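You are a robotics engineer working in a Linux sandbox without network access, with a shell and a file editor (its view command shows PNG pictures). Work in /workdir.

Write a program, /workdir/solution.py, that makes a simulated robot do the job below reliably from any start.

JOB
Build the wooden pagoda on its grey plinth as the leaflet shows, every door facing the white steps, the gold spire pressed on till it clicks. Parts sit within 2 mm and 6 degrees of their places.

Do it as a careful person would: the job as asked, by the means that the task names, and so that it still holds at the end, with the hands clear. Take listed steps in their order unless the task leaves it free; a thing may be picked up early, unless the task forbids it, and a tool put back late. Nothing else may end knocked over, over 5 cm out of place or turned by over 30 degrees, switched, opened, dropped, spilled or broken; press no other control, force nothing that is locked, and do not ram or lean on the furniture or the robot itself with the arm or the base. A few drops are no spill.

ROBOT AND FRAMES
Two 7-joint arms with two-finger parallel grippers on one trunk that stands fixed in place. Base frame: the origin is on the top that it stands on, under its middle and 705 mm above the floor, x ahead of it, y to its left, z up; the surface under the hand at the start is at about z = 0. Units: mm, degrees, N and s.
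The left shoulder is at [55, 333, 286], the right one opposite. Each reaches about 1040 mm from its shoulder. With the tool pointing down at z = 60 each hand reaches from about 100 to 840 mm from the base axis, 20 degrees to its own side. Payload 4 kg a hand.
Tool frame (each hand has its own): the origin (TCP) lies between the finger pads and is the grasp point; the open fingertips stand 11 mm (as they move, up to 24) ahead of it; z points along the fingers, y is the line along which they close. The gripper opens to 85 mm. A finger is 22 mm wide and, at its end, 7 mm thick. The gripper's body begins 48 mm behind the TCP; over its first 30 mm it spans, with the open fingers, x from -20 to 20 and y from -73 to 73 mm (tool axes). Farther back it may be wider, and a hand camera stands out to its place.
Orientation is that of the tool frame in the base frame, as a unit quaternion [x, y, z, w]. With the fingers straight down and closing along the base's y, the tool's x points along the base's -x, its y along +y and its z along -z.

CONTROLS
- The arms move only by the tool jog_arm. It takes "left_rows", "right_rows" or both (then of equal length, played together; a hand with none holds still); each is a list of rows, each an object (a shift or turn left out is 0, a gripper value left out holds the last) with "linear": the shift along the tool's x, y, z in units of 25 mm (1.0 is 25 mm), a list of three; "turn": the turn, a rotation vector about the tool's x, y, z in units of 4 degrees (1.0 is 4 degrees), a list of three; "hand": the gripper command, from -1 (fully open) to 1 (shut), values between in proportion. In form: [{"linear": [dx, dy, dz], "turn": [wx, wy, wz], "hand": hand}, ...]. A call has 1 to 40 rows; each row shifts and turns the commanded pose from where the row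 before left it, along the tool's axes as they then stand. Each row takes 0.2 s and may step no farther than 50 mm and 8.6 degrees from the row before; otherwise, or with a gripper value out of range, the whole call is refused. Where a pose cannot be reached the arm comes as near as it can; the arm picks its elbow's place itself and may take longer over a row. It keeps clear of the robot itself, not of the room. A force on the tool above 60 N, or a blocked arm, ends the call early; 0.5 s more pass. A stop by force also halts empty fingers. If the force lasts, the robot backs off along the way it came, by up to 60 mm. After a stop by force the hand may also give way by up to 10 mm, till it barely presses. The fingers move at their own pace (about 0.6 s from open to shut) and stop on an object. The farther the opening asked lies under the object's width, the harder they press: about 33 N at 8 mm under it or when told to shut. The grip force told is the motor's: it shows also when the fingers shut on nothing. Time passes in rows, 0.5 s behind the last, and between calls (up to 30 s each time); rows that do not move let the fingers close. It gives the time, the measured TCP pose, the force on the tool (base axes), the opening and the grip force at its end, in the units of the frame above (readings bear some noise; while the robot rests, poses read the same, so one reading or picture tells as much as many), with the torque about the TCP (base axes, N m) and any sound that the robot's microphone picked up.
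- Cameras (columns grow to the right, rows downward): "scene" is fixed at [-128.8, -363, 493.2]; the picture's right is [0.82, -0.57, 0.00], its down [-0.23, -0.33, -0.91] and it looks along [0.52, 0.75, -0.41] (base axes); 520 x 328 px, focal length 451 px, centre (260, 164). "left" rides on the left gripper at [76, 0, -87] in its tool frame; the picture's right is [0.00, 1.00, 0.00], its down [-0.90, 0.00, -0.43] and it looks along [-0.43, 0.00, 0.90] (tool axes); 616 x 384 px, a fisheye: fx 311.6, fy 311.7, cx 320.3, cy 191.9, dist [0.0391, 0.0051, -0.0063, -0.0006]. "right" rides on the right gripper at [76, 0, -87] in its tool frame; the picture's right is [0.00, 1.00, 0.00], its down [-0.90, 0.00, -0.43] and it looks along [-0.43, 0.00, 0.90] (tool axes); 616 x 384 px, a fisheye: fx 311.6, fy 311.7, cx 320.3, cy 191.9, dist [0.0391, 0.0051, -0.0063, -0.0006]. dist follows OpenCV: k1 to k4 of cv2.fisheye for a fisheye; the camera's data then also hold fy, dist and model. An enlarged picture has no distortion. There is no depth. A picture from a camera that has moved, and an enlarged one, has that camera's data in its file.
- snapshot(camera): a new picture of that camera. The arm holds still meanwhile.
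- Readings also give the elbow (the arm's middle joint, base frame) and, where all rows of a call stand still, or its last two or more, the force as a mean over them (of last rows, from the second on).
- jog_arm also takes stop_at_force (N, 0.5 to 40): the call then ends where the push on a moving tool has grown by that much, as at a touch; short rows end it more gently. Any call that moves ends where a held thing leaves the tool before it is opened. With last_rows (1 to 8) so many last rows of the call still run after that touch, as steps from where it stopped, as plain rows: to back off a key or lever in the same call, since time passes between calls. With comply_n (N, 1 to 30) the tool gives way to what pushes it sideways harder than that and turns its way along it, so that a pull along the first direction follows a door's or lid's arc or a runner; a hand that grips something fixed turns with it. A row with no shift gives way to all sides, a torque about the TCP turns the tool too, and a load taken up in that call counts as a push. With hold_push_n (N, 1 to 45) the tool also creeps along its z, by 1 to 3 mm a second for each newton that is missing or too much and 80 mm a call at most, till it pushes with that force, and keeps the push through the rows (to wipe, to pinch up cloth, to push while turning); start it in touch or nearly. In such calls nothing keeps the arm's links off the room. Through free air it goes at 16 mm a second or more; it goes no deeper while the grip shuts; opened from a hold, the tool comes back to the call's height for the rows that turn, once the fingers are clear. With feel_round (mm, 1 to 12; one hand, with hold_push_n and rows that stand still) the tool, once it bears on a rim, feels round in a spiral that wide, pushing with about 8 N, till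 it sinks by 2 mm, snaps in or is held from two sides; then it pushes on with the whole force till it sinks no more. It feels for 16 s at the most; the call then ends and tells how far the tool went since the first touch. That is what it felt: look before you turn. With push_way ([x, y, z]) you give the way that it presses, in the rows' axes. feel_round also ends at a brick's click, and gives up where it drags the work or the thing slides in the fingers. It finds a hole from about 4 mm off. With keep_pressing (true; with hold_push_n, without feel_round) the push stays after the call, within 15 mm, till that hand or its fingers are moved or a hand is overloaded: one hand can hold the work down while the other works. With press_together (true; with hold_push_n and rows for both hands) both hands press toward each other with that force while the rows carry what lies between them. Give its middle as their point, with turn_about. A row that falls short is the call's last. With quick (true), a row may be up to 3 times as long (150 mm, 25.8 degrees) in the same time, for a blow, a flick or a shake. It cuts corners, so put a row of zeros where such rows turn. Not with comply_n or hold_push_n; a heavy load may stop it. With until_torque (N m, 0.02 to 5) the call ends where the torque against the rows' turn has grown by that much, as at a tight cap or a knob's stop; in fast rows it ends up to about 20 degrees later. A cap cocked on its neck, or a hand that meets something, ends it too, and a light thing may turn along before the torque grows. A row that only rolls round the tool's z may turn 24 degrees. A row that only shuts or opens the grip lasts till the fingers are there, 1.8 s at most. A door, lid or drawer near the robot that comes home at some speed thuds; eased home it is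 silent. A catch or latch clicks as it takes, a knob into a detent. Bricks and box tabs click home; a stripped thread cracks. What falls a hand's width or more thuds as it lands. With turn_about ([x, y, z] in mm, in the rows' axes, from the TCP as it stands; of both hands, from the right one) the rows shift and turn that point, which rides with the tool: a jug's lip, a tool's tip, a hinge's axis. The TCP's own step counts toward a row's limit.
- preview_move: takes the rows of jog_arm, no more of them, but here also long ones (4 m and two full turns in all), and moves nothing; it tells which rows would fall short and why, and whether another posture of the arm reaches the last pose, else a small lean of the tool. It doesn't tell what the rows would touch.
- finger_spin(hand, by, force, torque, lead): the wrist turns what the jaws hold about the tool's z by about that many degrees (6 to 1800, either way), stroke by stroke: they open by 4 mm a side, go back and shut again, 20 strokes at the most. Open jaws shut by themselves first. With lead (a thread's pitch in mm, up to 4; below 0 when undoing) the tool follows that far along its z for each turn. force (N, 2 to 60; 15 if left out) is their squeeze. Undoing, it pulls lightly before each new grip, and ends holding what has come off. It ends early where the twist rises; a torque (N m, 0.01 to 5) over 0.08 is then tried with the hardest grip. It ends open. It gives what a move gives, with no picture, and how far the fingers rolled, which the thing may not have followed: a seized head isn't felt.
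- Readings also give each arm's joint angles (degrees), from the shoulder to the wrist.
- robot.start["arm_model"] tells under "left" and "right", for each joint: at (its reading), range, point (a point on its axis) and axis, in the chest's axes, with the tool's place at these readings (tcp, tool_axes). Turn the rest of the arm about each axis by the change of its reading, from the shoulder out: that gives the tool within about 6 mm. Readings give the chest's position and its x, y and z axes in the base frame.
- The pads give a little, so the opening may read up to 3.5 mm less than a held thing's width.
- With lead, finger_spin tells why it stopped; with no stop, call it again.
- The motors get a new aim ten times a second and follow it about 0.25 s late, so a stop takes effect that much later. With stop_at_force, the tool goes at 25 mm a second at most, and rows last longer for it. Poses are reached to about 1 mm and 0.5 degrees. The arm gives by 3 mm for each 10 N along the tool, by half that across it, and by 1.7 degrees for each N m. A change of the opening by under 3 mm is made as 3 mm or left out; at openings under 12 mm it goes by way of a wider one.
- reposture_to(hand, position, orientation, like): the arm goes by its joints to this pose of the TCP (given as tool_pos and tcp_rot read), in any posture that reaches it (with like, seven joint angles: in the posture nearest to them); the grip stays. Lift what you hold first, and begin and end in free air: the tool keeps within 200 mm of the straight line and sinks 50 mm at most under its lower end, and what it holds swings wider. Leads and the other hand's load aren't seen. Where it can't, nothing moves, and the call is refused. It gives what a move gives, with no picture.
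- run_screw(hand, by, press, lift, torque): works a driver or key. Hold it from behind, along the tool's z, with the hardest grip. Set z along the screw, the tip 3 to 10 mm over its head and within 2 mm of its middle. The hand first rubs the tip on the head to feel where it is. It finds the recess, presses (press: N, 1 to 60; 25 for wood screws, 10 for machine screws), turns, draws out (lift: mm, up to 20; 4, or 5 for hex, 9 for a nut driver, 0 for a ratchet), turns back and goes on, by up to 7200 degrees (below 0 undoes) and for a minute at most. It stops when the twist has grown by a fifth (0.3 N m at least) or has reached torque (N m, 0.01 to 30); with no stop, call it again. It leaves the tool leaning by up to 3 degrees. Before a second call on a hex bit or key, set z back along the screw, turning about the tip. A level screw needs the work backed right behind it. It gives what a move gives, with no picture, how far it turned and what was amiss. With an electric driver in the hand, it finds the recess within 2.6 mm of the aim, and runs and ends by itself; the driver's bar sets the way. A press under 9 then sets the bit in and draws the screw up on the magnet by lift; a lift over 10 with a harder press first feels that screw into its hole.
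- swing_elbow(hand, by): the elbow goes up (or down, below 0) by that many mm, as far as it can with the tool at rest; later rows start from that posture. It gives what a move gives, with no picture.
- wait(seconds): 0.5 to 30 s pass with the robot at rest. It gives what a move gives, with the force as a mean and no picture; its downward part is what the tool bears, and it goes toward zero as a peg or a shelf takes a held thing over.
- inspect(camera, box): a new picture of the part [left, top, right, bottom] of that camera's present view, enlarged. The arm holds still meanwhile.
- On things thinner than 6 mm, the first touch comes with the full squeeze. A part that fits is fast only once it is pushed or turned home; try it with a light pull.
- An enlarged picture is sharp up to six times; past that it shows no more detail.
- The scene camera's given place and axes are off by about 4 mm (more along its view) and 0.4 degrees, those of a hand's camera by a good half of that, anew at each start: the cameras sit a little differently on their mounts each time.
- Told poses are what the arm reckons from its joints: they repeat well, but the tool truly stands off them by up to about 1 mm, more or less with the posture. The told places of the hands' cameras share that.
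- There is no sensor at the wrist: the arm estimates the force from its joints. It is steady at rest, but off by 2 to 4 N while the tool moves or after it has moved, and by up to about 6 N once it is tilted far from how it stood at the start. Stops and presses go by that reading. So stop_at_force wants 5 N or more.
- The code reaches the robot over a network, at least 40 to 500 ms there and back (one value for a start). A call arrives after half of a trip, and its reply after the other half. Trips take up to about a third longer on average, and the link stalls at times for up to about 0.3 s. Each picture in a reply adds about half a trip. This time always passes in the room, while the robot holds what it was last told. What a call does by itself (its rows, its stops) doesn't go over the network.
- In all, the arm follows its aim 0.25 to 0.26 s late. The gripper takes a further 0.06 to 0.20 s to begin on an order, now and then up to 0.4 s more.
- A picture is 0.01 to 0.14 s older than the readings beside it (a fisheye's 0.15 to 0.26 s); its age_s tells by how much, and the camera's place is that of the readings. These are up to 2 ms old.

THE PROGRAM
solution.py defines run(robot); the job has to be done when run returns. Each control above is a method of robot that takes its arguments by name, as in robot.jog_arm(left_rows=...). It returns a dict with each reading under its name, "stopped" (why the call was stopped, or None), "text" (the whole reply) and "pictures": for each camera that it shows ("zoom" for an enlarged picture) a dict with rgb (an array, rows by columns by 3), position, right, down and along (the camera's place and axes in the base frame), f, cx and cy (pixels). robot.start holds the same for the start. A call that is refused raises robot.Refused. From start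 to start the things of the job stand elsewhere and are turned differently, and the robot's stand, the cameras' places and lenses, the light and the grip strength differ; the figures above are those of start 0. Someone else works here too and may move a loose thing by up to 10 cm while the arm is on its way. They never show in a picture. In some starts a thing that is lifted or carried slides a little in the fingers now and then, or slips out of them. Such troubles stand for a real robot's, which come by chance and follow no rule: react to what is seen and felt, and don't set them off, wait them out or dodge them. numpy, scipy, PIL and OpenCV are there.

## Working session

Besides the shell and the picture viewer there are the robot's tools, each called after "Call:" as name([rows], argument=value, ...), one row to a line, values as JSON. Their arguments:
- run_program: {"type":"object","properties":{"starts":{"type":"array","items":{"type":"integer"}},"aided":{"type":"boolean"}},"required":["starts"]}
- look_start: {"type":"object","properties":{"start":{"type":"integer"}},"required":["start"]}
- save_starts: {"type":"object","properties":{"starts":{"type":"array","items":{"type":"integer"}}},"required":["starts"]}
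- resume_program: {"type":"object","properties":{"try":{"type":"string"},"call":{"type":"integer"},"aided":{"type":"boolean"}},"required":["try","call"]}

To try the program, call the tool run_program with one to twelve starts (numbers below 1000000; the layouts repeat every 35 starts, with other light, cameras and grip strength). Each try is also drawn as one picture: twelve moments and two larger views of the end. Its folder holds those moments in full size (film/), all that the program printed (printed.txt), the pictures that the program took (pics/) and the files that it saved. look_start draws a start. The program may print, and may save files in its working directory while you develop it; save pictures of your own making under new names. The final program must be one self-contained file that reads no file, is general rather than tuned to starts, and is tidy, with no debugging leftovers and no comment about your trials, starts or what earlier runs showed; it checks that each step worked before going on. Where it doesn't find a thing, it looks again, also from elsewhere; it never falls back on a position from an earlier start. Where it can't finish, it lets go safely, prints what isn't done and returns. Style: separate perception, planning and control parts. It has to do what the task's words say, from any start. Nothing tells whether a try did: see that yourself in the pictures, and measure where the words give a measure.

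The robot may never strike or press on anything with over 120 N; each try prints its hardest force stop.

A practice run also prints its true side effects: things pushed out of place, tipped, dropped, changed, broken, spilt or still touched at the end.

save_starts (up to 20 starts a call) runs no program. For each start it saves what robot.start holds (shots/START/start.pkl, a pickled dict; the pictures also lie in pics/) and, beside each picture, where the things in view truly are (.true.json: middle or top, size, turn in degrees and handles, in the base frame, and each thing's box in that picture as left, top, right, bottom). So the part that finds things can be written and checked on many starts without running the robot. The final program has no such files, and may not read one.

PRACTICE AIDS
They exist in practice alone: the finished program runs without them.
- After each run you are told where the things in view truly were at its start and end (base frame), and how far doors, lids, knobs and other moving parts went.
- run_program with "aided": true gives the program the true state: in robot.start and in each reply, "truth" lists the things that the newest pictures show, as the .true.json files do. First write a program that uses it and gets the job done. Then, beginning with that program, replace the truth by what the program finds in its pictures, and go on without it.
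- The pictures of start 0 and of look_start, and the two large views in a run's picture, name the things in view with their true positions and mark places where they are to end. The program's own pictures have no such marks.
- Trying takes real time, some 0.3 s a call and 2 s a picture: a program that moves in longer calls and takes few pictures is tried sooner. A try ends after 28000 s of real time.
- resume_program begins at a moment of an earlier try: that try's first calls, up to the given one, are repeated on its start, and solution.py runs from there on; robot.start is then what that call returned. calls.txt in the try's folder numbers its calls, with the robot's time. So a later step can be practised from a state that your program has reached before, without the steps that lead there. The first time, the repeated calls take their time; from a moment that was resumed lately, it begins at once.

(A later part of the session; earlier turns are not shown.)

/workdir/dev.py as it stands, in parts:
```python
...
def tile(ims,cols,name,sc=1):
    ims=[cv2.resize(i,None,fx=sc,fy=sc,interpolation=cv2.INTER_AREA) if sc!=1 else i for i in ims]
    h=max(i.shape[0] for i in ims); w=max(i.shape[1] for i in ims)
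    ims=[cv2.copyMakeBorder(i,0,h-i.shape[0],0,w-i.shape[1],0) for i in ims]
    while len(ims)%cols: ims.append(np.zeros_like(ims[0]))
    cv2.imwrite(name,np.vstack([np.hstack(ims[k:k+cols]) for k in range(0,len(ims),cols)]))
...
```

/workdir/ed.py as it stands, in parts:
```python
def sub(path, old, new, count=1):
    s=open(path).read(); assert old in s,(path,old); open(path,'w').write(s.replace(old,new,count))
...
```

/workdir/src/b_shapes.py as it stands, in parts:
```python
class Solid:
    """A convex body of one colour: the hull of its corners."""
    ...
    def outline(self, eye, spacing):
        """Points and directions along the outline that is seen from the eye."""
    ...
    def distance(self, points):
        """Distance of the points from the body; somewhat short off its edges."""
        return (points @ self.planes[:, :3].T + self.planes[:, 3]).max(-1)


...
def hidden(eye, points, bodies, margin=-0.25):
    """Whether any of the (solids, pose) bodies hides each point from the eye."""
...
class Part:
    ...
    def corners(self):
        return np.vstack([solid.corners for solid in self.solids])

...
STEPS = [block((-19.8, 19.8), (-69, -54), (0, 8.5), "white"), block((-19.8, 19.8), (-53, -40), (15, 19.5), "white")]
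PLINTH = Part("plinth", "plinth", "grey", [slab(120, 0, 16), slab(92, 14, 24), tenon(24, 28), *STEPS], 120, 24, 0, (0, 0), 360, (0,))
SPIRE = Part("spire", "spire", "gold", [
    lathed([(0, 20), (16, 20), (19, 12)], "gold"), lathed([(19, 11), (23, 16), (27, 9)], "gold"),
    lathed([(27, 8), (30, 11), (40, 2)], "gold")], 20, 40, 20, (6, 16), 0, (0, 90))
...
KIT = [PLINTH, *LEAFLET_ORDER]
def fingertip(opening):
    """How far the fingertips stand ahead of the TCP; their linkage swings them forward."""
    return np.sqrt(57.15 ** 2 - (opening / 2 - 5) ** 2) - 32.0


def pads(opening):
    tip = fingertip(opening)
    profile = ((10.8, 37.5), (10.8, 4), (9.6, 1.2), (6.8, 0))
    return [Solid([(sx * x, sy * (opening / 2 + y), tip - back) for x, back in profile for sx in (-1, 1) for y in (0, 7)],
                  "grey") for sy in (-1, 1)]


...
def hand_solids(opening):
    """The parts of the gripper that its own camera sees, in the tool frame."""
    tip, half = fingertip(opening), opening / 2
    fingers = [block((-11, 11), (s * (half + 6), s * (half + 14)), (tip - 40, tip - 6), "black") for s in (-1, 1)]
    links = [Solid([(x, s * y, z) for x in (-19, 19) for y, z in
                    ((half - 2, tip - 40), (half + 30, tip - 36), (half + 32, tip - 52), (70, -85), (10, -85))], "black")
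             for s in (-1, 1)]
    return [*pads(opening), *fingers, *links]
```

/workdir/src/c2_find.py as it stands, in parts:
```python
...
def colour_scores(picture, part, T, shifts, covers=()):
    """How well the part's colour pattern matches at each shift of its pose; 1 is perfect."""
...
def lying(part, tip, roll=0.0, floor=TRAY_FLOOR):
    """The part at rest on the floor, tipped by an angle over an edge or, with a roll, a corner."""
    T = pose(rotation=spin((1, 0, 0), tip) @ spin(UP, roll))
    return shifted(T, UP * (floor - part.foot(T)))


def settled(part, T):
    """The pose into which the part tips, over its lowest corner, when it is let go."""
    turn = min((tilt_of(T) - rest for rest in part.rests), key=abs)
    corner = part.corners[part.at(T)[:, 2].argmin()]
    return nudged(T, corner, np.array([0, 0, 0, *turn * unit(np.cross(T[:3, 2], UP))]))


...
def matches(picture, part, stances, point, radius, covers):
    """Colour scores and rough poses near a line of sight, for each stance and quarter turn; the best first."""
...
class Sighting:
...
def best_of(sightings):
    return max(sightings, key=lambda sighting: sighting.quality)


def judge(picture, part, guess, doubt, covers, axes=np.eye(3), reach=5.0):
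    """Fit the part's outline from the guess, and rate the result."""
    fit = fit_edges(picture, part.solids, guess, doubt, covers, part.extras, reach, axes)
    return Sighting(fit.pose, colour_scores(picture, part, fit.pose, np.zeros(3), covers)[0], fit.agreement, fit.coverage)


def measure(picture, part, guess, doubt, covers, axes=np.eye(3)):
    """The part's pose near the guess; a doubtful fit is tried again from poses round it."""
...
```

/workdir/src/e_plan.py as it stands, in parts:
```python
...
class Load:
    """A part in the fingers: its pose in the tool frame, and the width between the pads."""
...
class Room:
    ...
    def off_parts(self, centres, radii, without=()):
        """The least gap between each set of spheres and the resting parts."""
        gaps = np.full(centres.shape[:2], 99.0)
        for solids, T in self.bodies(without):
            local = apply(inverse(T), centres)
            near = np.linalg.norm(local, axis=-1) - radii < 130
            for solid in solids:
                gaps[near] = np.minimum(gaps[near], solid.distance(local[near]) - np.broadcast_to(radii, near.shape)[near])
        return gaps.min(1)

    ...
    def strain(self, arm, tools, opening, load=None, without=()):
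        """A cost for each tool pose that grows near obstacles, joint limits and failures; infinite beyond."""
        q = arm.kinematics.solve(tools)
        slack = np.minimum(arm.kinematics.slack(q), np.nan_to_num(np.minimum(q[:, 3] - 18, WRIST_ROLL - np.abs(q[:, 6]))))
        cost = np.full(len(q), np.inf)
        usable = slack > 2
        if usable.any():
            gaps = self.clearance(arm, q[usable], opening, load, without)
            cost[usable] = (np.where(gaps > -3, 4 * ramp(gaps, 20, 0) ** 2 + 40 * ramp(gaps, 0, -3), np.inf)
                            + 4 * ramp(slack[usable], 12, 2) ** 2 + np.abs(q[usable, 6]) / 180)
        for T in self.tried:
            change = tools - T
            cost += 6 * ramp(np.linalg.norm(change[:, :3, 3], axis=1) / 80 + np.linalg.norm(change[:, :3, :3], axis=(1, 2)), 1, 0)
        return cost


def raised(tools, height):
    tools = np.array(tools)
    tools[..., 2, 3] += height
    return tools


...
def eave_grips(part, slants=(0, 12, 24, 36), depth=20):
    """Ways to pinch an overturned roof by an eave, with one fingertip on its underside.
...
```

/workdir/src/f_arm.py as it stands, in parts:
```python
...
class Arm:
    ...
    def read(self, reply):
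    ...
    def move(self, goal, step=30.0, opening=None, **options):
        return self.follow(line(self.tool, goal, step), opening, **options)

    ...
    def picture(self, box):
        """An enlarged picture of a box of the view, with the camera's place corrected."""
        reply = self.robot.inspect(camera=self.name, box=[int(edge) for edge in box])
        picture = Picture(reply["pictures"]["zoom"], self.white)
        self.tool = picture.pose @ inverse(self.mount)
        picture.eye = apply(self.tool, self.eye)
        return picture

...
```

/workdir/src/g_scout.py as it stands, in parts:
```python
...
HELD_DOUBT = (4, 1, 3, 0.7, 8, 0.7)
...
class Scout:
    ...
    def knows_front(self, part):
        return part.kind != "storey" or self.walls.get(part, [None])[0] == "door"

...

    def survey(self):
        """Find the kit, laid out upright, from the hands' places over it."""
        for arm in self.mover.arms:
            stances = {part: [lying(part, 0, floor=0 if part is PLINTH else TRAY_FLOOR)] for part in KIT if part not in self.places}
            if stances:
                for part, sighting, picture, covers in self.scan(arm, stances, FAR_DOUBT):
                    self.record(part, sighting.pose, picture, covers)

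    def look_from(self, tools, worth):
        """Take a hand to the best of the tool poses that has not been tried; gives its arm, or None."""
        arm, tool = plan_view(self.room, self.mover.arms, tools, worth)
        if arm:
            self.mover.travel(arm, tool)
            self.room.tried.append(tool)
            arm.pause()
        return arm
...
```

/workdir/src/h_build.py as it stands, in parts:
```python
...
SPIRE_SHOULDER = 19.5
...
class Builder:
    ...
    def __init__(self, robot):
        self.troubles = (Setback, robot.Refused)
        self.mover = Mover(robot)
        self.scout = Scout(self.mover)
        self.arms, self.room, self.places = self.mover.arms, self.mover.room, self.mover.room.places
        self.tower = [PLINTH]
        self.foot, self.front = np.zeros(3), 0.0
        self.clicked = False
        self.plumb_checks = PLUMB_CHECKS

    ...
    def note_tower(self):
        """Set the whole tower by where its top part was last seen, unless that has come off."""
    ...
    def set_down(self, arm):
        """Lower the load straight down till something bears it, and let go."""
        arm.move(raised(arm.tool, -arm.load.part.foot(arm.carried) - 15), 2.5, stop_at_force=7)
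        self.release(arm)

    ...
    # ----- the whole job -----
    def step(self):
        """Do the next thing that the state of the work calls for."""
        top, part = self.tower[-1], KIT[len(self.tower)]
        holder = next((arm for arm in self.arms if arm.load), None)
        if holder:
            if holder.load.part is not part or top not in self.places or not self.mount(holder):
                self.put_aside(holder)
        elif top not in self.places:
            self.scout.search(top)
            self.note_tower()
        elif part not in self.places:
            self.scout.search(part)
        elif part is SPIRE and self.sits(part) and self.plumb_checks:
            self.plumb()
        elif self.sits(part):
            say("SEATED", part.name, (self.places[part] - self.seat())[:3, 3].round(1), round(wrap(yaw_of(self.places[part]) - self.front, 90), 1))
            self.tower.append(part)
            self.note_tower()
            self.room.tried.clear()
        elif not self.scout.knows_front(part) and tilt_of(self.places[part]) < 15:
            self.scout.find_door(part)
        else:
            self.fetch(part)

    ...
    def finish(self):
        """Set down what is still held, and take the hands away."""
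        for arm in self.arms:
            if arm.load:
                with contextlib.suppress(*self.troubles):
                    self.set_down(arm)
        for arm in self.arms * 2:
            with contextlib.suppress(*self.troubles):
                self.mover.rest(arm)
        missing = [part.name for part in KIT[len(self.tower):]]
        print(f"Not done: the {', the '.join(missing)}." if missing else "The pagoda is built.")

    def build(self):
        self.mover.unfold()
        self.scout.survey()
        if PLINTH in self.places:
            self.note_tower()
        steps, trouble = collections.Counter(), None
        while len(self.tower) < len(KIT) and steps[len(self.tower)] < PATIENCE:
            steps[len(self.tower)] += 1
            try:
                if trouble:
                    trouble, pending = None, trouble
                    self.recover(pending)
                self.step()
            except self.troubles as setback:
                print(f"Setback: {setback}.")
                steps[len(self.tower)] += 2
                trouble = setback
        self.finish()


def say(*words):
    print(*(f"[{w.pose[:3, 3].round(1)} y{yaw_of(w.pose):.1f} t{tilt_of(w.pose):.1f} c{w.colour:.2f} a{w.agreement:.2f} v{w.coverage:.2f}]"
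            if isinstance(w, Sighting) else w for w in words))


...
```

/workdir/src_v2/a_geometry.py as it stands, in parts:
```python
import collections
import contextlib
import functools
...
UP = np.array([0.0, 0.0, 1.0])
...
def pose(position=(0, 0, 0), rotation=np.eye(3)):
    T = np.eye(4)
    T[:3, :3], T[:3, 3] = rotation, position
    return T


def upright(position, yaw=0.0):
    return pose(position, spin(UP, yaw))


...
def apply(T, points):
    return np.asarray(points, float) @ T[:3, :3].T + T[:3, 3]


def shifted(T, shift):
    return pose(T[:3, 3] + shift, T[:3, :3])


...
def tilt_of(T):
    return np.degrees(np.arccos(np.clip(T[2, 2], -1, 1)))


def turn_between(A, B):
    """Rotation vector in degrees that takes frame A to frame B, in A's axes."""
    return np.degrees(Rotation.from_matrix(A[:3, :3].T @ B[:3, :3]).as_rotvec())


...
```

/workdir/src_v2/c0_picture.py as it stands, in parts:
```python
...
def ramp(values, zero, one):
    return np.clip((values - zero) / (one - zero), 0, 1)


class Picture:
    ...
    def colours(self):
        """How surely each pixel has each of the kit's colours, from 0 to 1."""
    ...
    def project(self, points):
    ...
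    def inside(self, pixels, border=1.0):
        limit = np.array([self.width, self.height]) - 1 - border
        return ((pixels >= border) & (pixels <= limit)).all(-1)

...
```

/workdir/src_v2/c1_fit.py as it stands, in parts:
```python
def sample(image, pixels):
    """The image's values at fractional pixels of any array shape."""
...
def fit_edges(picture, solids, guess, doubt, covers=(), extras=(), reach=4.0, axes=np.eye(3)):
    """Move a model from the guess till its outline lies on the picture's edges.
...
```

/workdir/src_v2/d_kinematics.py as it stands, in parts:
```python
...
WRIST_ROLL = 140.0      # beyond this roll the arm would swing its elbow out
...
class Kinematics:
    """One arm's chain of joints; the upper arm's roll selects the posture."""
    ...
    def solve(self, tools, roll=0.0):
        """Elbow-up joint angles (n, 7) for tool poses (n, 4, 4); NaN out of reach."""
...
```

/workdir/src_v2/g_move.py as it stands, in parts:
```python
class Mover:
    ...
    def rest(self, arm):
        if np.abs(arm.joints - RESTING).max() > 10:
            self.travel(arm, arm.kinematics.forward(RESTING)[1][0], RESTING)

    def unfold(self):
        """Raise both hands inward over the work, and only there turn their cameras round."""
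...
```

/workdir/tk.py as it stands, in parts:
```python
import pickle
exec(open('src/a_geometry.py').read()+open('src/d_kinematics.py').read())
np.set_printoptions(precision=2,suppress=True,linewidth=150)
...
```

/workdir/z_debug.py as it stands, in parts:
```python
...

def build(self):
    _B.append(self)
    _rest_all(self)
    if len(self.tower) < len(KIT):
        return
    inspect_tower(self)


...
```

```bash
cd /workdir; awk '$2>470 && $2<800' runs/029_start79/calls.txt | awk '{printf "%s:%s:%s ", $1,$2,substr($4,1,4)}'; cp solution.py dev_keep.py; cat > solution.py <<'E'
def run(robot):
    robot.wait(seconds=2)
E
```

```text
280:470.6:jog_ 281:471.8:jog_ 282:473.0:jog_ 283:473.2:insp 284:477.2:jog_ 285:480.2:jog_ 286:481.2:jog_ 287:482.4:jog_ 288:483.7:jog_ 289:484.7:jog_ 290:488.8:repo 291:491.9:repo 292:493.1:wait 293:493.2:insp 294:496.5:insp 295:496.7:insp 296:496.9:insp 297:497.1:insp 298:497.4:insp 299:497.5:insp 300:498.9:jog_ 301:500.9:repo 302:504.2:repo 303:508.1:repo 304:509.2:wait 305:509.3:insp 306:512.6:insp 307:512.9:insp 308:513.1:insp 309:518.0:insp 310:522.5:insp 311:528.6:insp 312:528.8:insp 313:529.0:insp 314:531.5:repo 315:532.6:wait 316:532.7:insp 317:535.9:insp 318:538.7:insp 319:538.9:insp 320:542.6:insp 321:549.9:repo 322:551.0:wait 323:551.1:insp 324:561.4:repo 325:568.7:repo 326:570.3:repo 327:572.5:jog_ 328:572.7:insp 329:574.3:jog_ 330:577.1:jog_ 331:577.2:insp 332:578.4:jog_ 333:579.7:jog_ 334:581.1:jog_ 335:581.2:insp 336:582.7:jog_ 337:588.1:jog_ 338:589.1:jog_ 339:589.3:insp 340:590.8:jog_ 341:593.4:jog_ 342:594.5:jog_ 343:595.7:jog_ 344:596.8:jog_ 345:596.9:insp 346:601.4:repo 347:605.3:repo 348:605.5:insp 349:608.8:jog_ 350:611.6:jog_ 351:611.7:insp 352:614.5:jog_ 353:616.1:jog_ 354:617.3:jog_ 355:617.4:insp 356:620.1:jog_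 357:623.5:jog_ 358:624.7:wait 359:624.8:insp 360:625.3:insp 361:626.5:jog_ 362:627.5:jog_ 363:628.7:jog_ 364:629.9:jog_ 365:631.0:jog_ 366:633.1:repo 367:634.3:wait 368:634.4:insp 369:636.9:insp 370:637.1:insp 371:637.3:insp 372:637.5:insp 373:637.7:insp 374:637.9:insp 375:640.5:repo 376:641.6:wait 377:641.7:insp 378:644.8:insp 379:645.0:insp 380:645.2:insp 381:647.5:insp 382:652.9:insp 383:653.1:insp 384:653.4:insp 385:656.1:repo 386:657.3:wait 387:657.4:insp 388:660.4:insp 389:663.3:insp 390:663.5:insp 391:668.1:insp 392:673.6:insp 393:679.1:insp 394:679.5:insp 395:679.7:insp 396:684.1:repo 397:687.4:repo 398:690.3:repo 399:691.5:wait 400:691.6:insp 401:695.0:insp 402:695.2:insp 403:695.4:insp 404:695.7:insp 405:695.9:insp 406:696.1:insp 407:699.8:repo 408:702.4:repo 409:705.3:repo 410:706.4:wait 411:706.5:insp 412:709.7:insp 413:712.8:insp 414:713.0:insp 415:715.6:insp 416:721.7:insp 417:722.1:insp 418:722.4:insp 419:722.8:insp 420:728.7:repo 421:731.1:repo 422:732.8:repo 423:733.9:wait 424:734.0:insp 425:737.8:insp 426:740.7:insp 427:743.3:insp 428:751.7:repo 429:753.3:jog_ 430:754.5:wait 431:754.6:insp 432:762.7:repo 433:762.8:insp 434:764.7:jog_ 435:767.3:jog_ 436:767.4:insp 437:768.6:jog_ 438:769.8:jog_ 439:771.1:jog_ 440:772.2:wait 441:774.4:jog_ 442:777.8:jog_ 443:779.2:jog_ 444:780.4:wait 445:781.6:jog_ 446:784.0:jog_ 447:785.1:jog_ 448:788.5:jog_ 449:789.7:jog_ 450:791.2:jog_ 451:791.4:insp 452:794.2:jog_ 453:797.3:repo 
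```

Call:
resume_program(try="029_start79", call=430)

```text
start 79: the program ran to its end; ended at 757 s after 1 calls; force stops 0; side effects: pagoda medium roof was dropped, not set down; picture: runs/030_start79/film.png
truly, at the start (base frame, mm): pagoda plinth middle [306.0, 367.0, 17.0], turned -180.0 degrees; large pagoda storey middle [232.0, 561.0, 28.0], turned -1.0 degrees; large pagoda roof middle [294.0, 692.0, 24.0], turned -75.0 degrees; medium pagoda storey middle [279.0, 229.0, 28.0], turned -171.0 degrees; medium pagoda roof middle [379.0, 191.0, 24.0], turned -92.0 degrees; small pagoda storey middle [280.0, 145.0, 28.0], turned -103.0 degrees; small pagoda roof middle [332.0, 567.0, 24.0], turned -73.0 degrees; pagoda spire middle [203.0, 652.0, 26.0], turned -81.0 degrees; yellow stacking ring middle [500.0, 25.0, 61.0], turned -90.0 degrees; orange stacking ring middle [500.0, 25.0, 43.0], turned -90.0 degrees; green stacking ring middle [365.0, 35.0, 9.0], turned -90.0 degrees; red stacking ring middle [500.0, 25.0, 25.0], turned -90.0 degrees; ring stacker middle [500.0, 25.0, 72.0], turned -90.0 degrees; blue stacking ring middle [285.0, -20.0, 9.0], turned -90.0 degrees; shape sorter lid middle [463.0, -165.0, 89.0], turned to -0.0 degrees (shut 0.0, open 115.0); red cube block middle [330.0, -90.0, 16.0], turned -90.0 degrees
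truly, at the end (base frame, mm): pagoda plinth middle [307.0, 366.0, 17.0], turned -179.0 degrees; large pagoda storey middle [307.0, 362.0, 46.0], turned -179.0 degrees; large pagoda roof middle [307.0, 362.0, 76.0], turned -179.0 degrees; medium pagoda storey middle [307.0, 362.0, 106.0], turned -178.0 degrees; medium pagoda roof middle [313.0, 81.0, 19.0], turned -133.0 degrees; small pagoda storey middle [265.0, 129.0, 28.0], turned -85.0 degrees; small pagoda roof middle [332.0, 568.0, 24.0], turned -73.0 degrees; pagoda spire middle [203.0, 654.0, 26.0], turned -81.0 degrees; green stacking ring middle [372.0, 24.0, 9.0], turned -96.0 degrees; blue stacking ring middle [285.0, -20.0, 9.0], turned -90.0 degrees; wooden play tray middle [336.0, 189.0, 7.0], turned -88.0 degrees; yellow stacking ring middle [500.0, 25.0, 61.0], turned -90.0 degrees; red cube block middle [330.0, -90.0, 16.0], turned -90.0 degrees; orange stacking ring middle [500.0, 25.0, 43.0], turned -90.0 degrees; red stacking ring middle [500.0, 25.0, 25.0], turned -90.0 degrees; ring stacker middle [500.0, 25.0, 72.0], turned -90.0 degrees
truly, parts that move: shape sorter lid turns from 0 (shut) to 115 (open) degrees: -0 at the start, -0 to -0 on the way, -0 at the end; music box drum turns from 0 (shut) to 360 (open) degrees: -0 at the start, -0 to -0 on the way, -0 at the end; music box crank turns from 0 (shut) to 360 (open) degrees: -0 at the start, -0 to -0 on the way, -0 at the end; top grey drawer slides from 0 (shut) to 296 (open) mm: 0 at the start, 0 to 0 on the way, 0 at the end; middle grey drawer slides from 0 (shut) to 296 (open) mm: 0 at the start, 0 to 0 on the way, 0 at the end
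```

Call:
resume_program(try="029_start79", call=278)

```text
start 79: the program ran to its end; ended at 470 s after 1 calls; force stops 0; side effects: none; picture: runs/031_start79/film.png
truly, at the start (base frame, mm): pagoda plinth middle [306.0, 367.0, 17.0], turned -180.0 degrees; large pagoda storey middle [232.0, 561.0, 28.0], turned -1.0 degrees; large pagoda roof middle [294.0, 692.0, 24.0], turned -75.0 degrees; medium pagoda storey middle [279.0, 229.0, 28.0], turned -171.0 degrees; medium pagoda roof middle [379.0, 191.0, 24.0], turned -92.0 degrees; small pagoda storey middle [280.0, 145.0, 28.0], turned -103.0 degrees; small pagoda roof middle [332.0, 567.0, 24.0], turned -73.0 degrees; pagoda spire middle [203.0, 652.0, 26.0], turned -81.0 degrees; yellow stacking ring middle [500.0, 25.0, 61.0], turned -90.0 degrees; orange stacking ring middle [500.0, 25.0, 43.0], turned -90.0 degrees; green stacking ring middle [365.0, 35.0, 9.0], turned -90.0 degrees; red stacking ring middle [500.0, 25.0, 25.0], turned -90.0 degrees; ring stacker middle [500.0, 25.0, 72.0], turned -90.0 degrees; blue stacking ring middle [285.0, -20.0, 9.0], turned -90.0 degrees; shape sorter lid middle [463.0, -165.0, 89.0], turned to -0.0 degrees (shut 0.0, open 115.0); red cube block middle [330.0, -90.0, 16.0], turned -90.0 degrees
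truly, at the end (base frame, mm): pagoda plinth middle [307.0, 366.0, 17.0], turned -179.0 degrees; large pagoda storey middle [308.0, 361.0, 46.0], turned -179.0 degrees; large pagoda roof middle [308.0, 361.0, 76.0], turned -179.0 degrees; medium pagoda storey middle [308.0, 361.0, 106.0], turned -179.0 degrees; medium pagoda roof middle [379.0, 191.0, 24.0], turned -92.0 degrees; small pagoda storey middle [280.0, 145.0, 28.0], turned -103.0 degrees; small pagoda roof middle [332.0, 568.0, 24.0], turned -73.0 degrees; pagoda spire middle [203.0, 654.0, 26.0], turned -81.0 degrees; wooden play tray middle [335.0, 190.0, 7.0], turned -89.0 degrees; green stacking ring middle [365.0, 35.0, 9.0], turned -90.0 degrees; orange stacking ring middle [500.0, 25.0, 43.0], turned -90.0 degrees; yellow stacking ring middle [500.0, 25.0, 61.0], turned -90.0 degrees; red stacking ring middle [500.0, 25.0, 25.0], turned -90.0 degrees; ring stacker middle [500.0, 25.0, 72.0], turned -90.0 degrees; leaflet middle [557.0, 322.0, 133.0], turned -92.0 degrees; blue stacking ring middle [285.0, -20.0, 9.0], turned -90.0 degrees
truly, parts that move: shape sorter lid turns from 0 (shut) to 115 (open) degrees: -0 at the start, -0 to -0 on the way, -0 at the end; music box drum turns from 0 (shut) to 360 (open) degrees: -0 at the start, -0 to -0 on the way, -0 at the end; music box crank turns from 0 (shut) to 360 (open) degrees: -0 at the start, -0 to -0 on the way, -0 at the end; top grey drawer slides from 0 (shut) to 296 (open) mm: 0 at the start, 0 to 0 on the way, 0 at the end; middle grey drawer slides from 0 (shut) to 296 (open) mm: 0 at the start, 0 to 0 on the way, 0 at the end
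```

```bash
cd /workdir; cp dev_keep.py solution.py; rm -rf src_v3; cp -r src src_v3; cat ed.py; python - <<'E'
from ed import sub
p='src/h_build.py'
sub(p,'''        self.troubles = (Setback, robot.Refused)
''','')
sub(p,'''        self.clicked = False
        self.plumb_checks''','''        self.surveyed, self.clicked = False, False
        self.plumb_checks''')
sub(p,'''    def step(self):
        """Do the next thing that the state of the work calls for."""
        top, part = self.tower[-1], KIT[len(self.tower)]
        holder = next((arm for arm in self.arms if arm.load), None)
        if holder:
''','''    def survey(self):
        self.surveyed = True
        self.mover.unfold()
        self.scout.survey()
        if PLINTH in self.places:
            self.note_tower()

    def step(self):
        """Do the next thing that the state of the work calls for."""
        top, part = self.tower[-1], KIT[len(self.tower)]
        holder = next((arm for arm in self.arms if arm.load), None)
        if not self.surveyed:
            self.survey()
        elif holder:
''')
sub(p,'''                with contextlib.suppress(*self.troubles):
                    self.set_down(arm)''','''                with contextlib.suppress(Exception):
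                    self.set_down(arm)''')
sub(p,'''            with contextlib.suppress(*self.troubles):
                self.mover.rest(arm)''','''            with contextlib.suppress(Exception):
                self.mover.rest(arm)''')
sub(p,'''    def build(self):
        self.mover.unfold()
        self.scout.survey()
        if PLINTH in self.places:
            self.note_tower()
        steps''','''    def build(self):
        """Step on till the pagoda stands; whatever goes wrong, look again and go on from what is found."""
        steps''')
sub(p,'''            except self.troubles as setback:
                print(f"Setback: {setback}.")
''','''            except Exception as setback:
                print(f"Setback: {setback}.")
                say_trace(setback)
''')
sub(p,'''def run(robot):
    np.set_printoptions(suppress=True, precision=2, linewidth=200)
''','''def say_trace(error):
    np.set_printoptions(suppress=True, precision=2, linewidth=200)
    if not isinstance(error, Setback):
        import traceback
        print(traceback.format_exc())


def run(robot):
''')
sub(p,'''def say(*words):
''','''def say(*words):
    np.set_printoptions(suppress=True, precision=2, linewidth=200)
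''')
E
cat > strip.py <<'E'
"""Remove the development logging from the joined sources."""
import ast, re, sys
text = open(sys.argv[1]).read()
lines = text.split("\n")
drop = set()
for node in ast.walk(ast.parse(text)):
    call = isinstance(node, ast.Expr) and isinstance(node.value, ast.Call) and getattr(node.value.func, "id", "").startswith("say")
    if call or isinstance(node, ast.FunctionDef) and node.name.startswith("say"):
        drop |= set(range(node.lineno - 1, node.end_lineno))
text = "\n".join(l for i, l in enumerate(lines) if i not in drop)
text = re.sub(r"\n{4,}", "\n\n\n", text)
ast.parse(text)
assert "say" not in text
open(sys.argv[1], "w").write(text)
E
cat > mk.sh <<'E'
#!/bin/sh
cd /workdir && cat src/[a-h]*.py > solution.py
if [ "$1" = final ]; then python strip.py solution.py; else cat z_debug.py >> solution.py; fi
python -c "import ast;ast.parse(open('solution.py').read())" && wc -l solution.py
E
./mk.sh final; awk 'length>120' solution.py | wc -l; awk 'length>130' solution.py | wc -l;  awk 'length>130 {print FILENAME":"NR": "length}' solution.py; python -m pyflakes solution.py 2>&1 | head
```

```text
def sub(path, old, new, count=1):
    s=open(path).read(); assert old in s,(path,old); open(path,'w').write(s.replace(old,new,count))
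def cut(path, first, nxt, new):
    s=open(path).read(); a=s.index(first); b=s.index(nxt,a+1) if nxt else len(s); open(path,'w').write(s[:a]+new+s[b:])
1893 solution.py
38
6
solution.py:237: 133
solution.py:429: 138
solution.py:471: 131
solution.py:1422: 132
solution.py:1566: 131
solution.py:1622: 135
python3.13: No module named pyflakes
```

```bash
cd /workdir; for f in src/*.py; do awk -v f=$f 'length>120 && $0 !~ /^ *say/ {print f":"NR": "$0}' $f; done
```

```text
src/b_shapes.py:153: PLINTH = Part("plinth", "plinth", "grey", [slab(120, 0, 16), slab(92, 14, 24), tenon(24, 28), *STEPS], 120, 24, 0, (0, 0), 360, (0,))
src/b_shapes.py:173:     return [Solid([(sx * x, sy * (opening / 2 + y), tip - back) for x, back in profile for sx in (-1, 1) for y in (0, 7)],
src/b_shapes.py:183:                     ((half - 2, tip - 40), (half + 30, tip - 36), (half + 32, tip - 52), (70, -85), (10, -85))], "black")
src/c1_fit.py:84:             motions = [np.tile(e, (len(arms), 1)) for e in np.eye(3)] + [np.cross(e, arms) * np.pi / 180 for e in np.eye(3)]
src/c1_fit.py:85:             J = np.stack([((picture.project(points + 0.1 * m) - pixels) * normals).sum(1) for m in motions], 1) / (0.1 * scale)
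src/c1_fit.py:88:                 weights = trust / (1 + ((offsets - J @ step) / (tolerance * search)) ** 2) ** 2 * (12 / len(points)) / (0.2 * search) ** 2
src/c1_fit.py:89:                 step = np.linalg.solve(J.T @ (J * weights[:, None]) + stiffness, J.T @ (weights * offsets) - stiffness @ change)
src/c2_find.py:7:     coloured = [np.full(len(points), solid.colour in (part.colour, "white")) for solid, (points, _) in zip(part.solids, skins)]
src/c2_find.py:37:         means.append((sample(picture.colours[part.colour], pixels) * shown).sum(1) / np.maximum(shown.sum(1), len(points) / 2 + 8))
src/c2_find.py:49:         scores = colour_scores(picture, part, T, shifts, covers) - 0.01 * np.linalg.norm(shifts, axis=1) / max(radius, 1)
src/c2_find.py:67:         cv2.fillConvexPoly(mask, cv2.convexHull(picture.project(corners).clip(-9999, 9999).astype(np.int32)), int(not alike))
src/c2_find.py:76:     grid = np.stack(np.broadcast_arrays(*np.meshgrid(*(np.arange(a, b + cell, cell) for a, b in zip(low, high))), level), -1)
src/c2_find.py:79:     gap, speck = (np.ones((2 * int(size / cell) + 1,) * 2, np.uint8) for size in (5 if part.extras else 2, part.width / 11))
src/c2_find.py:158:     return Sighting(fit.pose, colour_scores(picture, part, fit.pose, np.zeros(3), covers)[0], fit.agreement, fit.coverage)
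src/c2_find.py:178:     best = best_of(judge(picture, part, T, doubt, covers) for _, T in matches(picture, part, stances, point, 14, covers)[:10])
src/c2_find.py:200:         if facing < 0.15 or hidden(picture.eye, points, covers, 1.0).any() or not picture.inside(picture.project(points)).all():
src/c2_find.py:205:         kinds.append("door" if max(foot_red, red) < -0.4 else "window" if foot_red > -0.45 and red > 0 and green > 0.3 else None)
src/c2_find.py:211:     fit = max((fit_edges(picture, pads(opening), tool @ pose((0, 0, depth)), [4, 4, 4, 0, 0, 0]) for depth in (-4, 0, 4)),
src/c2_find.py:214:     sides = [(10.8, s * (opening / 2 + y), tip - back) for s in (-1, 1) for y in (3.5, 4.5, 5.5) for back in range(7, 33)]
src/e_plan.py:95:                 gaps[near] = np.minimum(gaps[near], solid.distance(local[near]) - np.broadcast_to(radii, near.shape)[near])
src/e_plan.py:114:         left, right = max(self.ground[:, 1].max() + 65, max(sides) + 85), min(self.ground[:, 1].min() - 65, min(sides) - 85)
src/e_plan.py:115:         walls = [left - centres[..., 1], centres[..., 1] - right, max(self.ground[:, 0].max() + 240, 620) - centres[..., 0]]
src/e_plan.py:131:         slack = np.minimum(arm.kinematics.slack(q), np.nan_to_num(np.minimum(q[:, 3] - 18, WRIST_ROLL - np.abs(q[:, 6]))))
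src/e_plan.py:140:             cost += 6 * ramp(np.linalg.norm(change[:, :3, 3], axis=1) / 80 + np.linalg.norm(change[:, :3, :3], axis=(1, 2)), 1, 0)
src/e_plan.py:173:     return np.vstack([np.linspace(a, b, int(np.abs(b - a)[:6].max() / step) + 2)[1:] for a, b in zip(postures, postures[1:])])
src/e_plan.py:324:         best = min(best, (cost.min(), arm, Load(part, grips.poses[cost.argmin()], grips.width)), key=lambda plan: plan[0])
src/e_plan.py:369:     stages = [[lying(part, tip, roll, 0) for tip in stage for roll in (range(0, 360, 90) if tip else [0])] for stage in tips]
src/e_plan.py:381:             poses.append(spot @ upright((0, 0, 0), yaw) @ shifted(T, apply(settled(part, T), part.middle) * (-1, -1, 0)))
src/f_arm.py:27:         self.kinematics = Kinematics(start["arm_model"][name], pose(start["chest position"], np.array(start["chest axes"]).T))
src/f_arm.py:92:         return self.read(self.robot.reposture_to(hand=self.name, position=goal[:3, 3].tolist(), like=np.asarray(q).tolist(),
src/g_scout.py:81:             stances = {part: [lying(part, 0, floor=0 if part is PLINTH else TRAY_FLOOR)] for part in KIT if part not in self.places}
src/g_scout.py:185:             walls = [T @ upright((0, 0, 0), 90 * k) @ pose((0, -part.width / 2, 0)) for k in range(4) if known[k] is None]
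src/g_scout.py:233:             sighting = best_of(measure(picture, part, raised(guess, -drop), np.multiply(HELD_DOUBT, 2.5), covers, arm.tool[:3, :3])
src/h_build.py:50:         return np.linalg.norm(off[:2]) < 18 and abs(off[2]) < 3.5 and tilt_of(T) < 3 and abs(turn) < 6 and self.scout.knows_front(part)
src/h_build.py:98:             grip, tolerance = min(eave_grips(part, (0,)).poses, key=lambda flat: np.linalg.norm(turn_between(flat, grip))), 8
src/h_build.py:143:         body, peg = (apply(self.places[top], points) for points in (top.shell, top.corners[top.corners[:, 2] >= top.seat]))
src/h_build.py:148:             return min(seen[0], 0.6 if top is PLINTH else 0.85) + seen[1] - askew / 400 - np.linalg.norm((T - tool)[:3, 3]) / 1000
src/h_build.py:188:             arm.move(raised(arm.tool, T[2, 3] + SPIRE_SHOULDER - apply(arm.tool, UP * fingertip(SPIRE.grip_width))[2]), 5)
src/h_build.py:335:     print(*(f"[{w.pose[:3, 3].round(1)} y{yaw_of(w.pose):.1f} t{tilt_of(w.pose):.1f} c{w.colour:.2f} a{w.agreement:.2f} v{w.coverage:.2f}]"
```

```bash
cd /workdir; python - <<'E'
from ed import sub
p='src/a_geometry.py'
sub(p,'''import collections
''','''"""Build the wooden pagoda on its plinth, every door toward the steps, and press the spire home.

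Perception  fits models of the parts to the hand cameras' pictures, first by colour and then by outline.
Planning    chooses the arm, the grip, the viewpoints and clear routes, and how to right a fallen part.
Control     moves the arms, keeps track of the parts, and builds step by step, checking each one.

Lengths are in mm, angles in degrees and forces in N; poses are 4 x 4 matrices in the base frame.
"""
import collections
''')
p='src/b_shapes.py'
sub(p,'''*STEPS], 120, 24, 0, (0, 0), 360, (0,))''','''*STEPS],
              120, 24, 0, (0, 0), 360, (0,))''')
sub(p,'''    return [Solid([(sx * x, sy * (opening / 2 + y), tip - back) for x, back in profile for sx in (-1, 1) for y in (0, 7)],
                  "grey") for sy in (-1, 1)]''','''    return [Solid([(sx * x, sy * (opening / 2 + y), tip - back)
                   for x, back in profile for sx in (-1, 1) for y in (0, 7)], "grey") for sy in (-1, 1)]''')
sub(p,'''    links = [Solid([(x, s * y, z) for x in (-19, 19) for y, z in
                    ((half - 2, tip - 40), (half + 30, tip - 36), (half + 32, tip - 52), (70, -85), (10, -85))], "black")
             for s in (-1, 1)]''','''    profile = (half - 2, tip - 40), (half + 30, tip - 36), (half + 32, tip - 52), (70, -85), (10, -85)
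    links = [Solid([(x, s * y, z) for x in (-19, 19) for y, z in profile], "black") for s in (-1, 1)]''')
p='src/c1_fit.py'
sub(p,'''            motions = [np.tile(e, (len(arms), 1)) for e in np.eye(3)] + [np.cross(e, arms) * np.pi / 180 for e in np.eye(3)]
            J = np.stack([((picture.project(points + 0.1 * m) - pixels) * normals).sum(1) for m in motions], 1) / (0.1 * scale)
''','''            motions = [*np.eye(3), *(np.cross(axis, arms) * np.pi / 180 for axis in np.eye(3))]
            moved = np.array([picture.project(points + 0.1 * motion) for motion in motions])
            J = ((moved - pixels) * normals).sum(2).T / (0.1 * scale)
''')
sub(p,'''                weights = trust / (1 + ((offsets - J @ step) / (tolerance * search)) ** 2) ** 2 * (12 / len(points)) / (0.2 * search) ** 2
                step = np.linalg.solve(J.T @ (J * weights[:, None]) + stiffness, J.T @ (weights * offsets) - stiffness @ change)
''','''                misfit = (offsets - J @ step) / (tolerance * search)
                weights = trust / (1 + misfit ** 2) ** 2 * (12 / len(points)) / (0.2 * search) ** 2
                step = np.linalg.solve(J.T @ (J * weights[:, None]) + stiffness,
                                       J.T @ (weights * offsets) - stiffness @ change)
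''')
p='src/c2_find.py'
sub(p,'''    coloured = [np.full(len(points), solid.colour in (part.colour, "white")) for solid, (points, _) in zip(part.solids, skins)]''',
'''    coloured = [np.full(len(points), solid.colour in (part.colour, "white"))
                for solid, (points, _) in zip(part.solids, skins)]''')
sub(p,'''        means.append((sample(picture.colours[part.colour], pixels) * shown).sum(1) / np.maximum(shown.sum(1), len(points) / 2 + 8))''',
'''        total = (sample(picture.colours[part.colour], pixels) * shown).sum(1)
        means.append(total / np.maximum(shown.sum(1), len(points) / 2 + 8))''')
sub(p,'''        scores = colour_scores(picture, part, T, shifts, covers) - 0.01 * np.linalg.norm(shifts, axis=1) / max(radius, 1)''',
'''        scores = colour_scores(picture, part, T, shifts, covers)
        scores -= 0.01 * np.linalg.norm(shifts, axis=1) / max(radius, 1)''')
sub(p,'''        cv2.fillConvexPoly(mask, cv2.convexHull(picture.project(corners).clip(-9999, 9999).astype(np.int32)), int(not alike))''',
'''        pixels = picture.project(corners).clip(-9999, 9999).astype(np.int32)
        cv2.fillConvexPoly(mask, cv2.convexHull(pixels), int(not alike))''')
sub(p,'''    grid = np.stack(np.broadcast_arrays(*np.meshgrid(*(np.arange(a, b + cell, cell) for a, b in zip(low, high))), level), -1)''',
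'''    xs, ys = np.meshgrid(*(np.arange(a, b + cell, cell) for a, b in zip(low, high)))
    grid = np.stack(np.broadcast_arrays(xs, ys, level), -1)''')
sub(p,'''    gap, speck = (np.ones((2 * int(size / cell) + 1,) * 2, np.uint8) for size in (5 if part.extras else 2, part.width / 11))''',
'''    gap, speck = (np.ones((2 * int(size / cell) + 1,) * 2, np.uint8)
                  for size in (5 if part.extras else 2, part.width / 11))''')
sub(p,'''    return Sighting(fit.pose, colour_scores(picture, part, fit.pose, np.zeros(3), covers)[0], fit.agreement, fit.coverage)''',
'''    colour = colour_scores(picture, part, fit.pose, np.zeros(3), covers)[0]
    return Sighting(fit.pose, colour, fit.agreement, fit.coverage)''')
sub(p,'''    best = best_of(judge(picture, part, T, doubt, covers) for _, T in matches(picture, part, stances, point, 14, covers)[:10])''',
'''    guesses = matches(picture, part, stances, point, 14, covers)[:10]
    best = best_of(judge(picture, part, T, doubt, covers) for _, T in guesses)''')
sub(p,'''        if facing < 0.15 or hidden(picture.eye, points, covers, 1.0).any() or not picture.inside(picture.project(points)).all():''',
'''        shown = picture.inside(picture.project(points)) & ~hidden(picture.eye, points, covers, 1.0)
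        if facing < 0.15 or not shown.all():''')
sub(p,'''        kinds.append("door" if max(foot_red, red) < -0.4 else "window" if foot_red > -0.45 and red > 0 and green > 0.3 else None)''',
'''        dark, glazed = max(foot_red, red) < -0.4, foot_red > -0.45 and red > 0 and green > 0.3
        kinds.append("door" if dark else "window" if glazed else None)''')
sub(p,'''    fit = max((fit_edges(picture, pads(opening), tool @ pose((0, 0, depth)), [4, 4, 4, 0, 0, 0]) for depth in (-4, 0, 4)),
              key=lambda found: found.agreement)''','''    fits = [fit_edges(picture, pads(opening), tool @ pose((0, 0, depth)), [4, 4, 4, 0, 0, 0]) for depth in (-4, 0, 4)]
    fit = max(fits, key=lambda found: found.agreement)''')
sub(p,'''    sides = [(10.8, s * (opening / 2 + y), tip - back) for s in (-1, 1) for y in (3.5, 4.5, 5.5) for back in range(7, 33)]''',
'''    sides = [(10.8, s * (opening / 2 + y), tip - back)
             for s in (-1, 1) for y in (3.5, 4.5, 5.5) for back in range(7, 33)]''')
p='src/e_plan.py'
sub(p,'''        gaps = np.full(centres.shape[:2], 99.0)
''','''        gaps = np.full(centres.shape[:2], 99.0)
        radii = np.broadcast_to(radii, gaps.shape)
''')
sub(p,'''solid.distance(local[near]) - np.broadcast_to(radii, near.shape)[near])''','''solid.distance(local[near]) - radii[near])''')
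sub(p,'''        left, right = max(self.ground[:, 1].max() + 65, max(sides) + 85), min(self.ground[:, 1].min() - 65, min(sides) - 85)
        walls = [left - centres[..., 1], centres[..., 1] - right, max(self.ground[:, 0].max() + 240, 620) - centres[..., 0]]
''','''        left = max(self.ground[:, 1].max() + 65, max(sides) + 85)
        right = min(self.ground[:, 1].min() - 65, min(sides) - 85)
        far = max(self.ground[:, 0].max() + 240, 620)
        walls = [left - centres[..., 1], centres[..., 1] - right, far - centres[..., 0]]
''')
sub(p,'''        slack = np.minimum(arm.kinematics.slack(q), np.nan_to_num(np.minimum(q[:, 3] - 18, WRIST_ROLL - np.abs(q[:, 6]))))
''','''        comfort = np.minimum(q[:, 3] - 18, WRIST_ROLL - np.abs(q[:, 6]))
        slack = np.minimum(arm.kinematics.slack(q), np.nan_to_num(comfort))
''')
sub(p,'''            change = tools - T
            cost += 6 * ramp(np.linalg.norm(change[:, :3, 3], axis=1) / 80 + np.linalg.norm(change[:, :3, :3], axis=(1, 2)), 1, 0)
''','''            shift, turn = (tools - T)[:, :3, 3], (tools - T)[:, :3, :3]
            cost += 6 * ramp(np.linalg.norm(shift, axis=1) / 80 + np.linalg.norm(turn, axis=(1, 2)), 1, 0)
''')
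sub(p,'''    return np.vstack([np.linspace(a, b, int(np.abs(b - a)[:6].max() / step) + 2)[1:] for a, b in zip(postures, postures[1:])])''',
'''    return np.vstack([np.linspace(a, b, int(np.abs(b - a)[:6].max() / step) + 2)[1:]
                      for a, b in zip(postures, postures[1:])])''')
sub(p,'''        best = min(best, (cost.min(), arm, Load(part, grips.poses[cost.argmin()], grips.width)), key=lambda plan: plan[0])''',
'''        if cost.min() < best[0]:
            best = (cost.min(), arm, Load(part, grips.poses[cost.argmin()], grips.width))''')
sub(p,'''    stages = [[lying(part, tip, roll, 0) for tip in stage for roll in (range(0, 360, 90) if tip else [0])] for stage in tips]''',
'''    stages = [[lying(part, tip, roll, 0) for tip in stage for roll in (range(0, 360, 90) if tip else [0])]
              for stage in tips]''')
sub(p,'''            poses.append(spot @ upright((0, 0, 0), yaw) @ shifted(T, apply(settled(part, T), part.middle) * (-1, -1, 0)))''',
'''            centred = shifted(T, apply(settled(part, T), part.middle) * (-1, -1, 0))
            poses.append(spot @ upright((0, 0, 0), yaw) @ centred)''')
p='src/f_arm.py'
sub(p,'''        self.kinematics = Kinematics(start["arm_model"][name], pose(start["chest position"], np.array(start["chest axes"]).T))''',
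'''        chest = pose(start["chest position"], np.array(start["chest axes"]).T)
        self.kinematics = Kinematics(start["arm_model"][name], chest)''')
sub(p,'''        return self.read(self.robot.reposture_to(hand=self.name, position=goal[:3, 3].tolist(), like=np.asarray(q).tolist(),
                                                 orientation=Rotation.from_matrix(goal[:3, :3]).as_quat().tolist()))''',
'''        orientation = Rotation.from_matrix(goal[:3, :3]).as_quat()
        return self.read(self.robot.reposture_to(hand=self.name, position=goal[:3, 3].tolist(),
                                                 orientation=orientation.tolist(), like=np.asarray(q).tolist()))''')
p='src/g_scout.py'
sub(p,'''TRAY_FLOOR)] for part in KIT if part not in self.places}''','''TRAY_FLOOR)]
                       for part in KIT if part not in self.places}''')
sub(p,'''pose((0, -part.width / 2, 0)) for k in range(4) if known[k] is None]''','''pose((0, -part.width / 2, 0))
                     for k in range(4) if known[k] is None]''')
sub(p,'''            sighting = best_of(measure(picture, part, raised(guess, -drop), np.multiply(HELD_DOUBT, 2.5), covers, arm.tool[:3, :3])
''','''            doubt = np.multiply(HELD_DOUBT, 2.5)
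            sighting = best_of(measure(picture, part, raised(guess, -drop), doubt, covers, arm.tool[:3, :3])
''')
p='src/h_build.py'
sub(p,'''        return np.linalg.norm(off[:2]) < 18 and abs(off[2]) < 3.5 and tilt_of(T) < 3 and abs(turn) < 6 and self.scout.knows_front(part)''',
'''        home = np.linalg.norm(off[:2]) < 18 and abs(off[2]) < 3.5 and tilt_of(T) < 3
        return home and abs(turn) < 6 and self.scout.knows_front(part)''')
sub(p,'''            grip, tolerance = min(eave_grips(part, (0,)).poses, key=lambda flat: np.linalg.norm(turn_between(flat, grip))), 8''',
'''            flats = eave_grips(part, (0,)).poses
            grip, tolerance = min(flats, key=lambda flat: np.linalg.norm(turn_between(flat, grip))), 8''')
sub(p,'''        body, peg = (apply(self.places[top], points) for points in (top.shell, top.corners[top.corners[:, 2] >= top.seat]))''',
'''        body = apply(self.places[top], top.shell)
        peg = apply(self.places[top], top.corners[top.corners[:, 2] >= top.seat])''')
sub(p,'''            return min(seen[0], 0.6 if top is PLINTH else 0.85) + seen[1] - askew / 400 - np.linalg.norm((T - tool)[:3, 3]) / 1000''',
'''            away = np.linalg.norm((T - tool)[:3, 3])
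            return min(seen[0], 0.6 if top is PLINTH else 0.85) + seen[1] - askew / 400 - away / 1000''')
sub(p,'''            arm.move(raised(arm.tool, T[2, 3] + SPIRE_SHOULDER - apply(arm.tool, UP * fingertip(SPIRE.grip_width))[2]), 5)''',
'''            tips = apply(arm.tool, UP * fingertip(SPIRE.grip_width))
            arm.move(raised(arm.tool, T[2, 3] + SPIRE_SHOULDER - tips[2]), 5)''')
E
./mk.sh final; awk 'length>120' solution.py; ./mk.sh; timeout 550 python t5.py 2>&1 | tail -8
```

```text
1933 solution.py
2070 solution.py
27 l6l12r2r13        l3l16r0r43        l2l13r5r12        l1l19r0r18        l2l13r11r12       l1l16r1r22        r1r32             4.5
28 l9l13             l5l16             l8l12r6r17        l2l55r6r50        l4l10r9r13        l0l16             l1l9              2.5
29 NONE              l9l16             l8l12r1r14        l6l17r3r16        l7l15r3r8         l1l17             l1l13             3.2
30 l4l12             l4l16             NONE              l5l55r13r17       l9l11             l1l19             l1l8              2.0
31 l4l14r3r66        l5l16r1r17        l2l35r14r17       l0l27r5r17        l3l12             l1l16r1r16        r1r29             4.4
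32 l3l11r0r36        l1l16r0r39        l2l14r5r12        l1l19r0r18        l2l13r5r12        l1l50r0r48        l8l10r1r12        5.4
33 l1l17             l1l63             l7l13r14r16       l0l53r17r60       l5l12r13r13       l1l48             l1l9              2.6
34 l4l11             l2l16             l7l12r10r13       l1l55r13r20       l7l7r11r12        l1l16             l1l10             3.5
```

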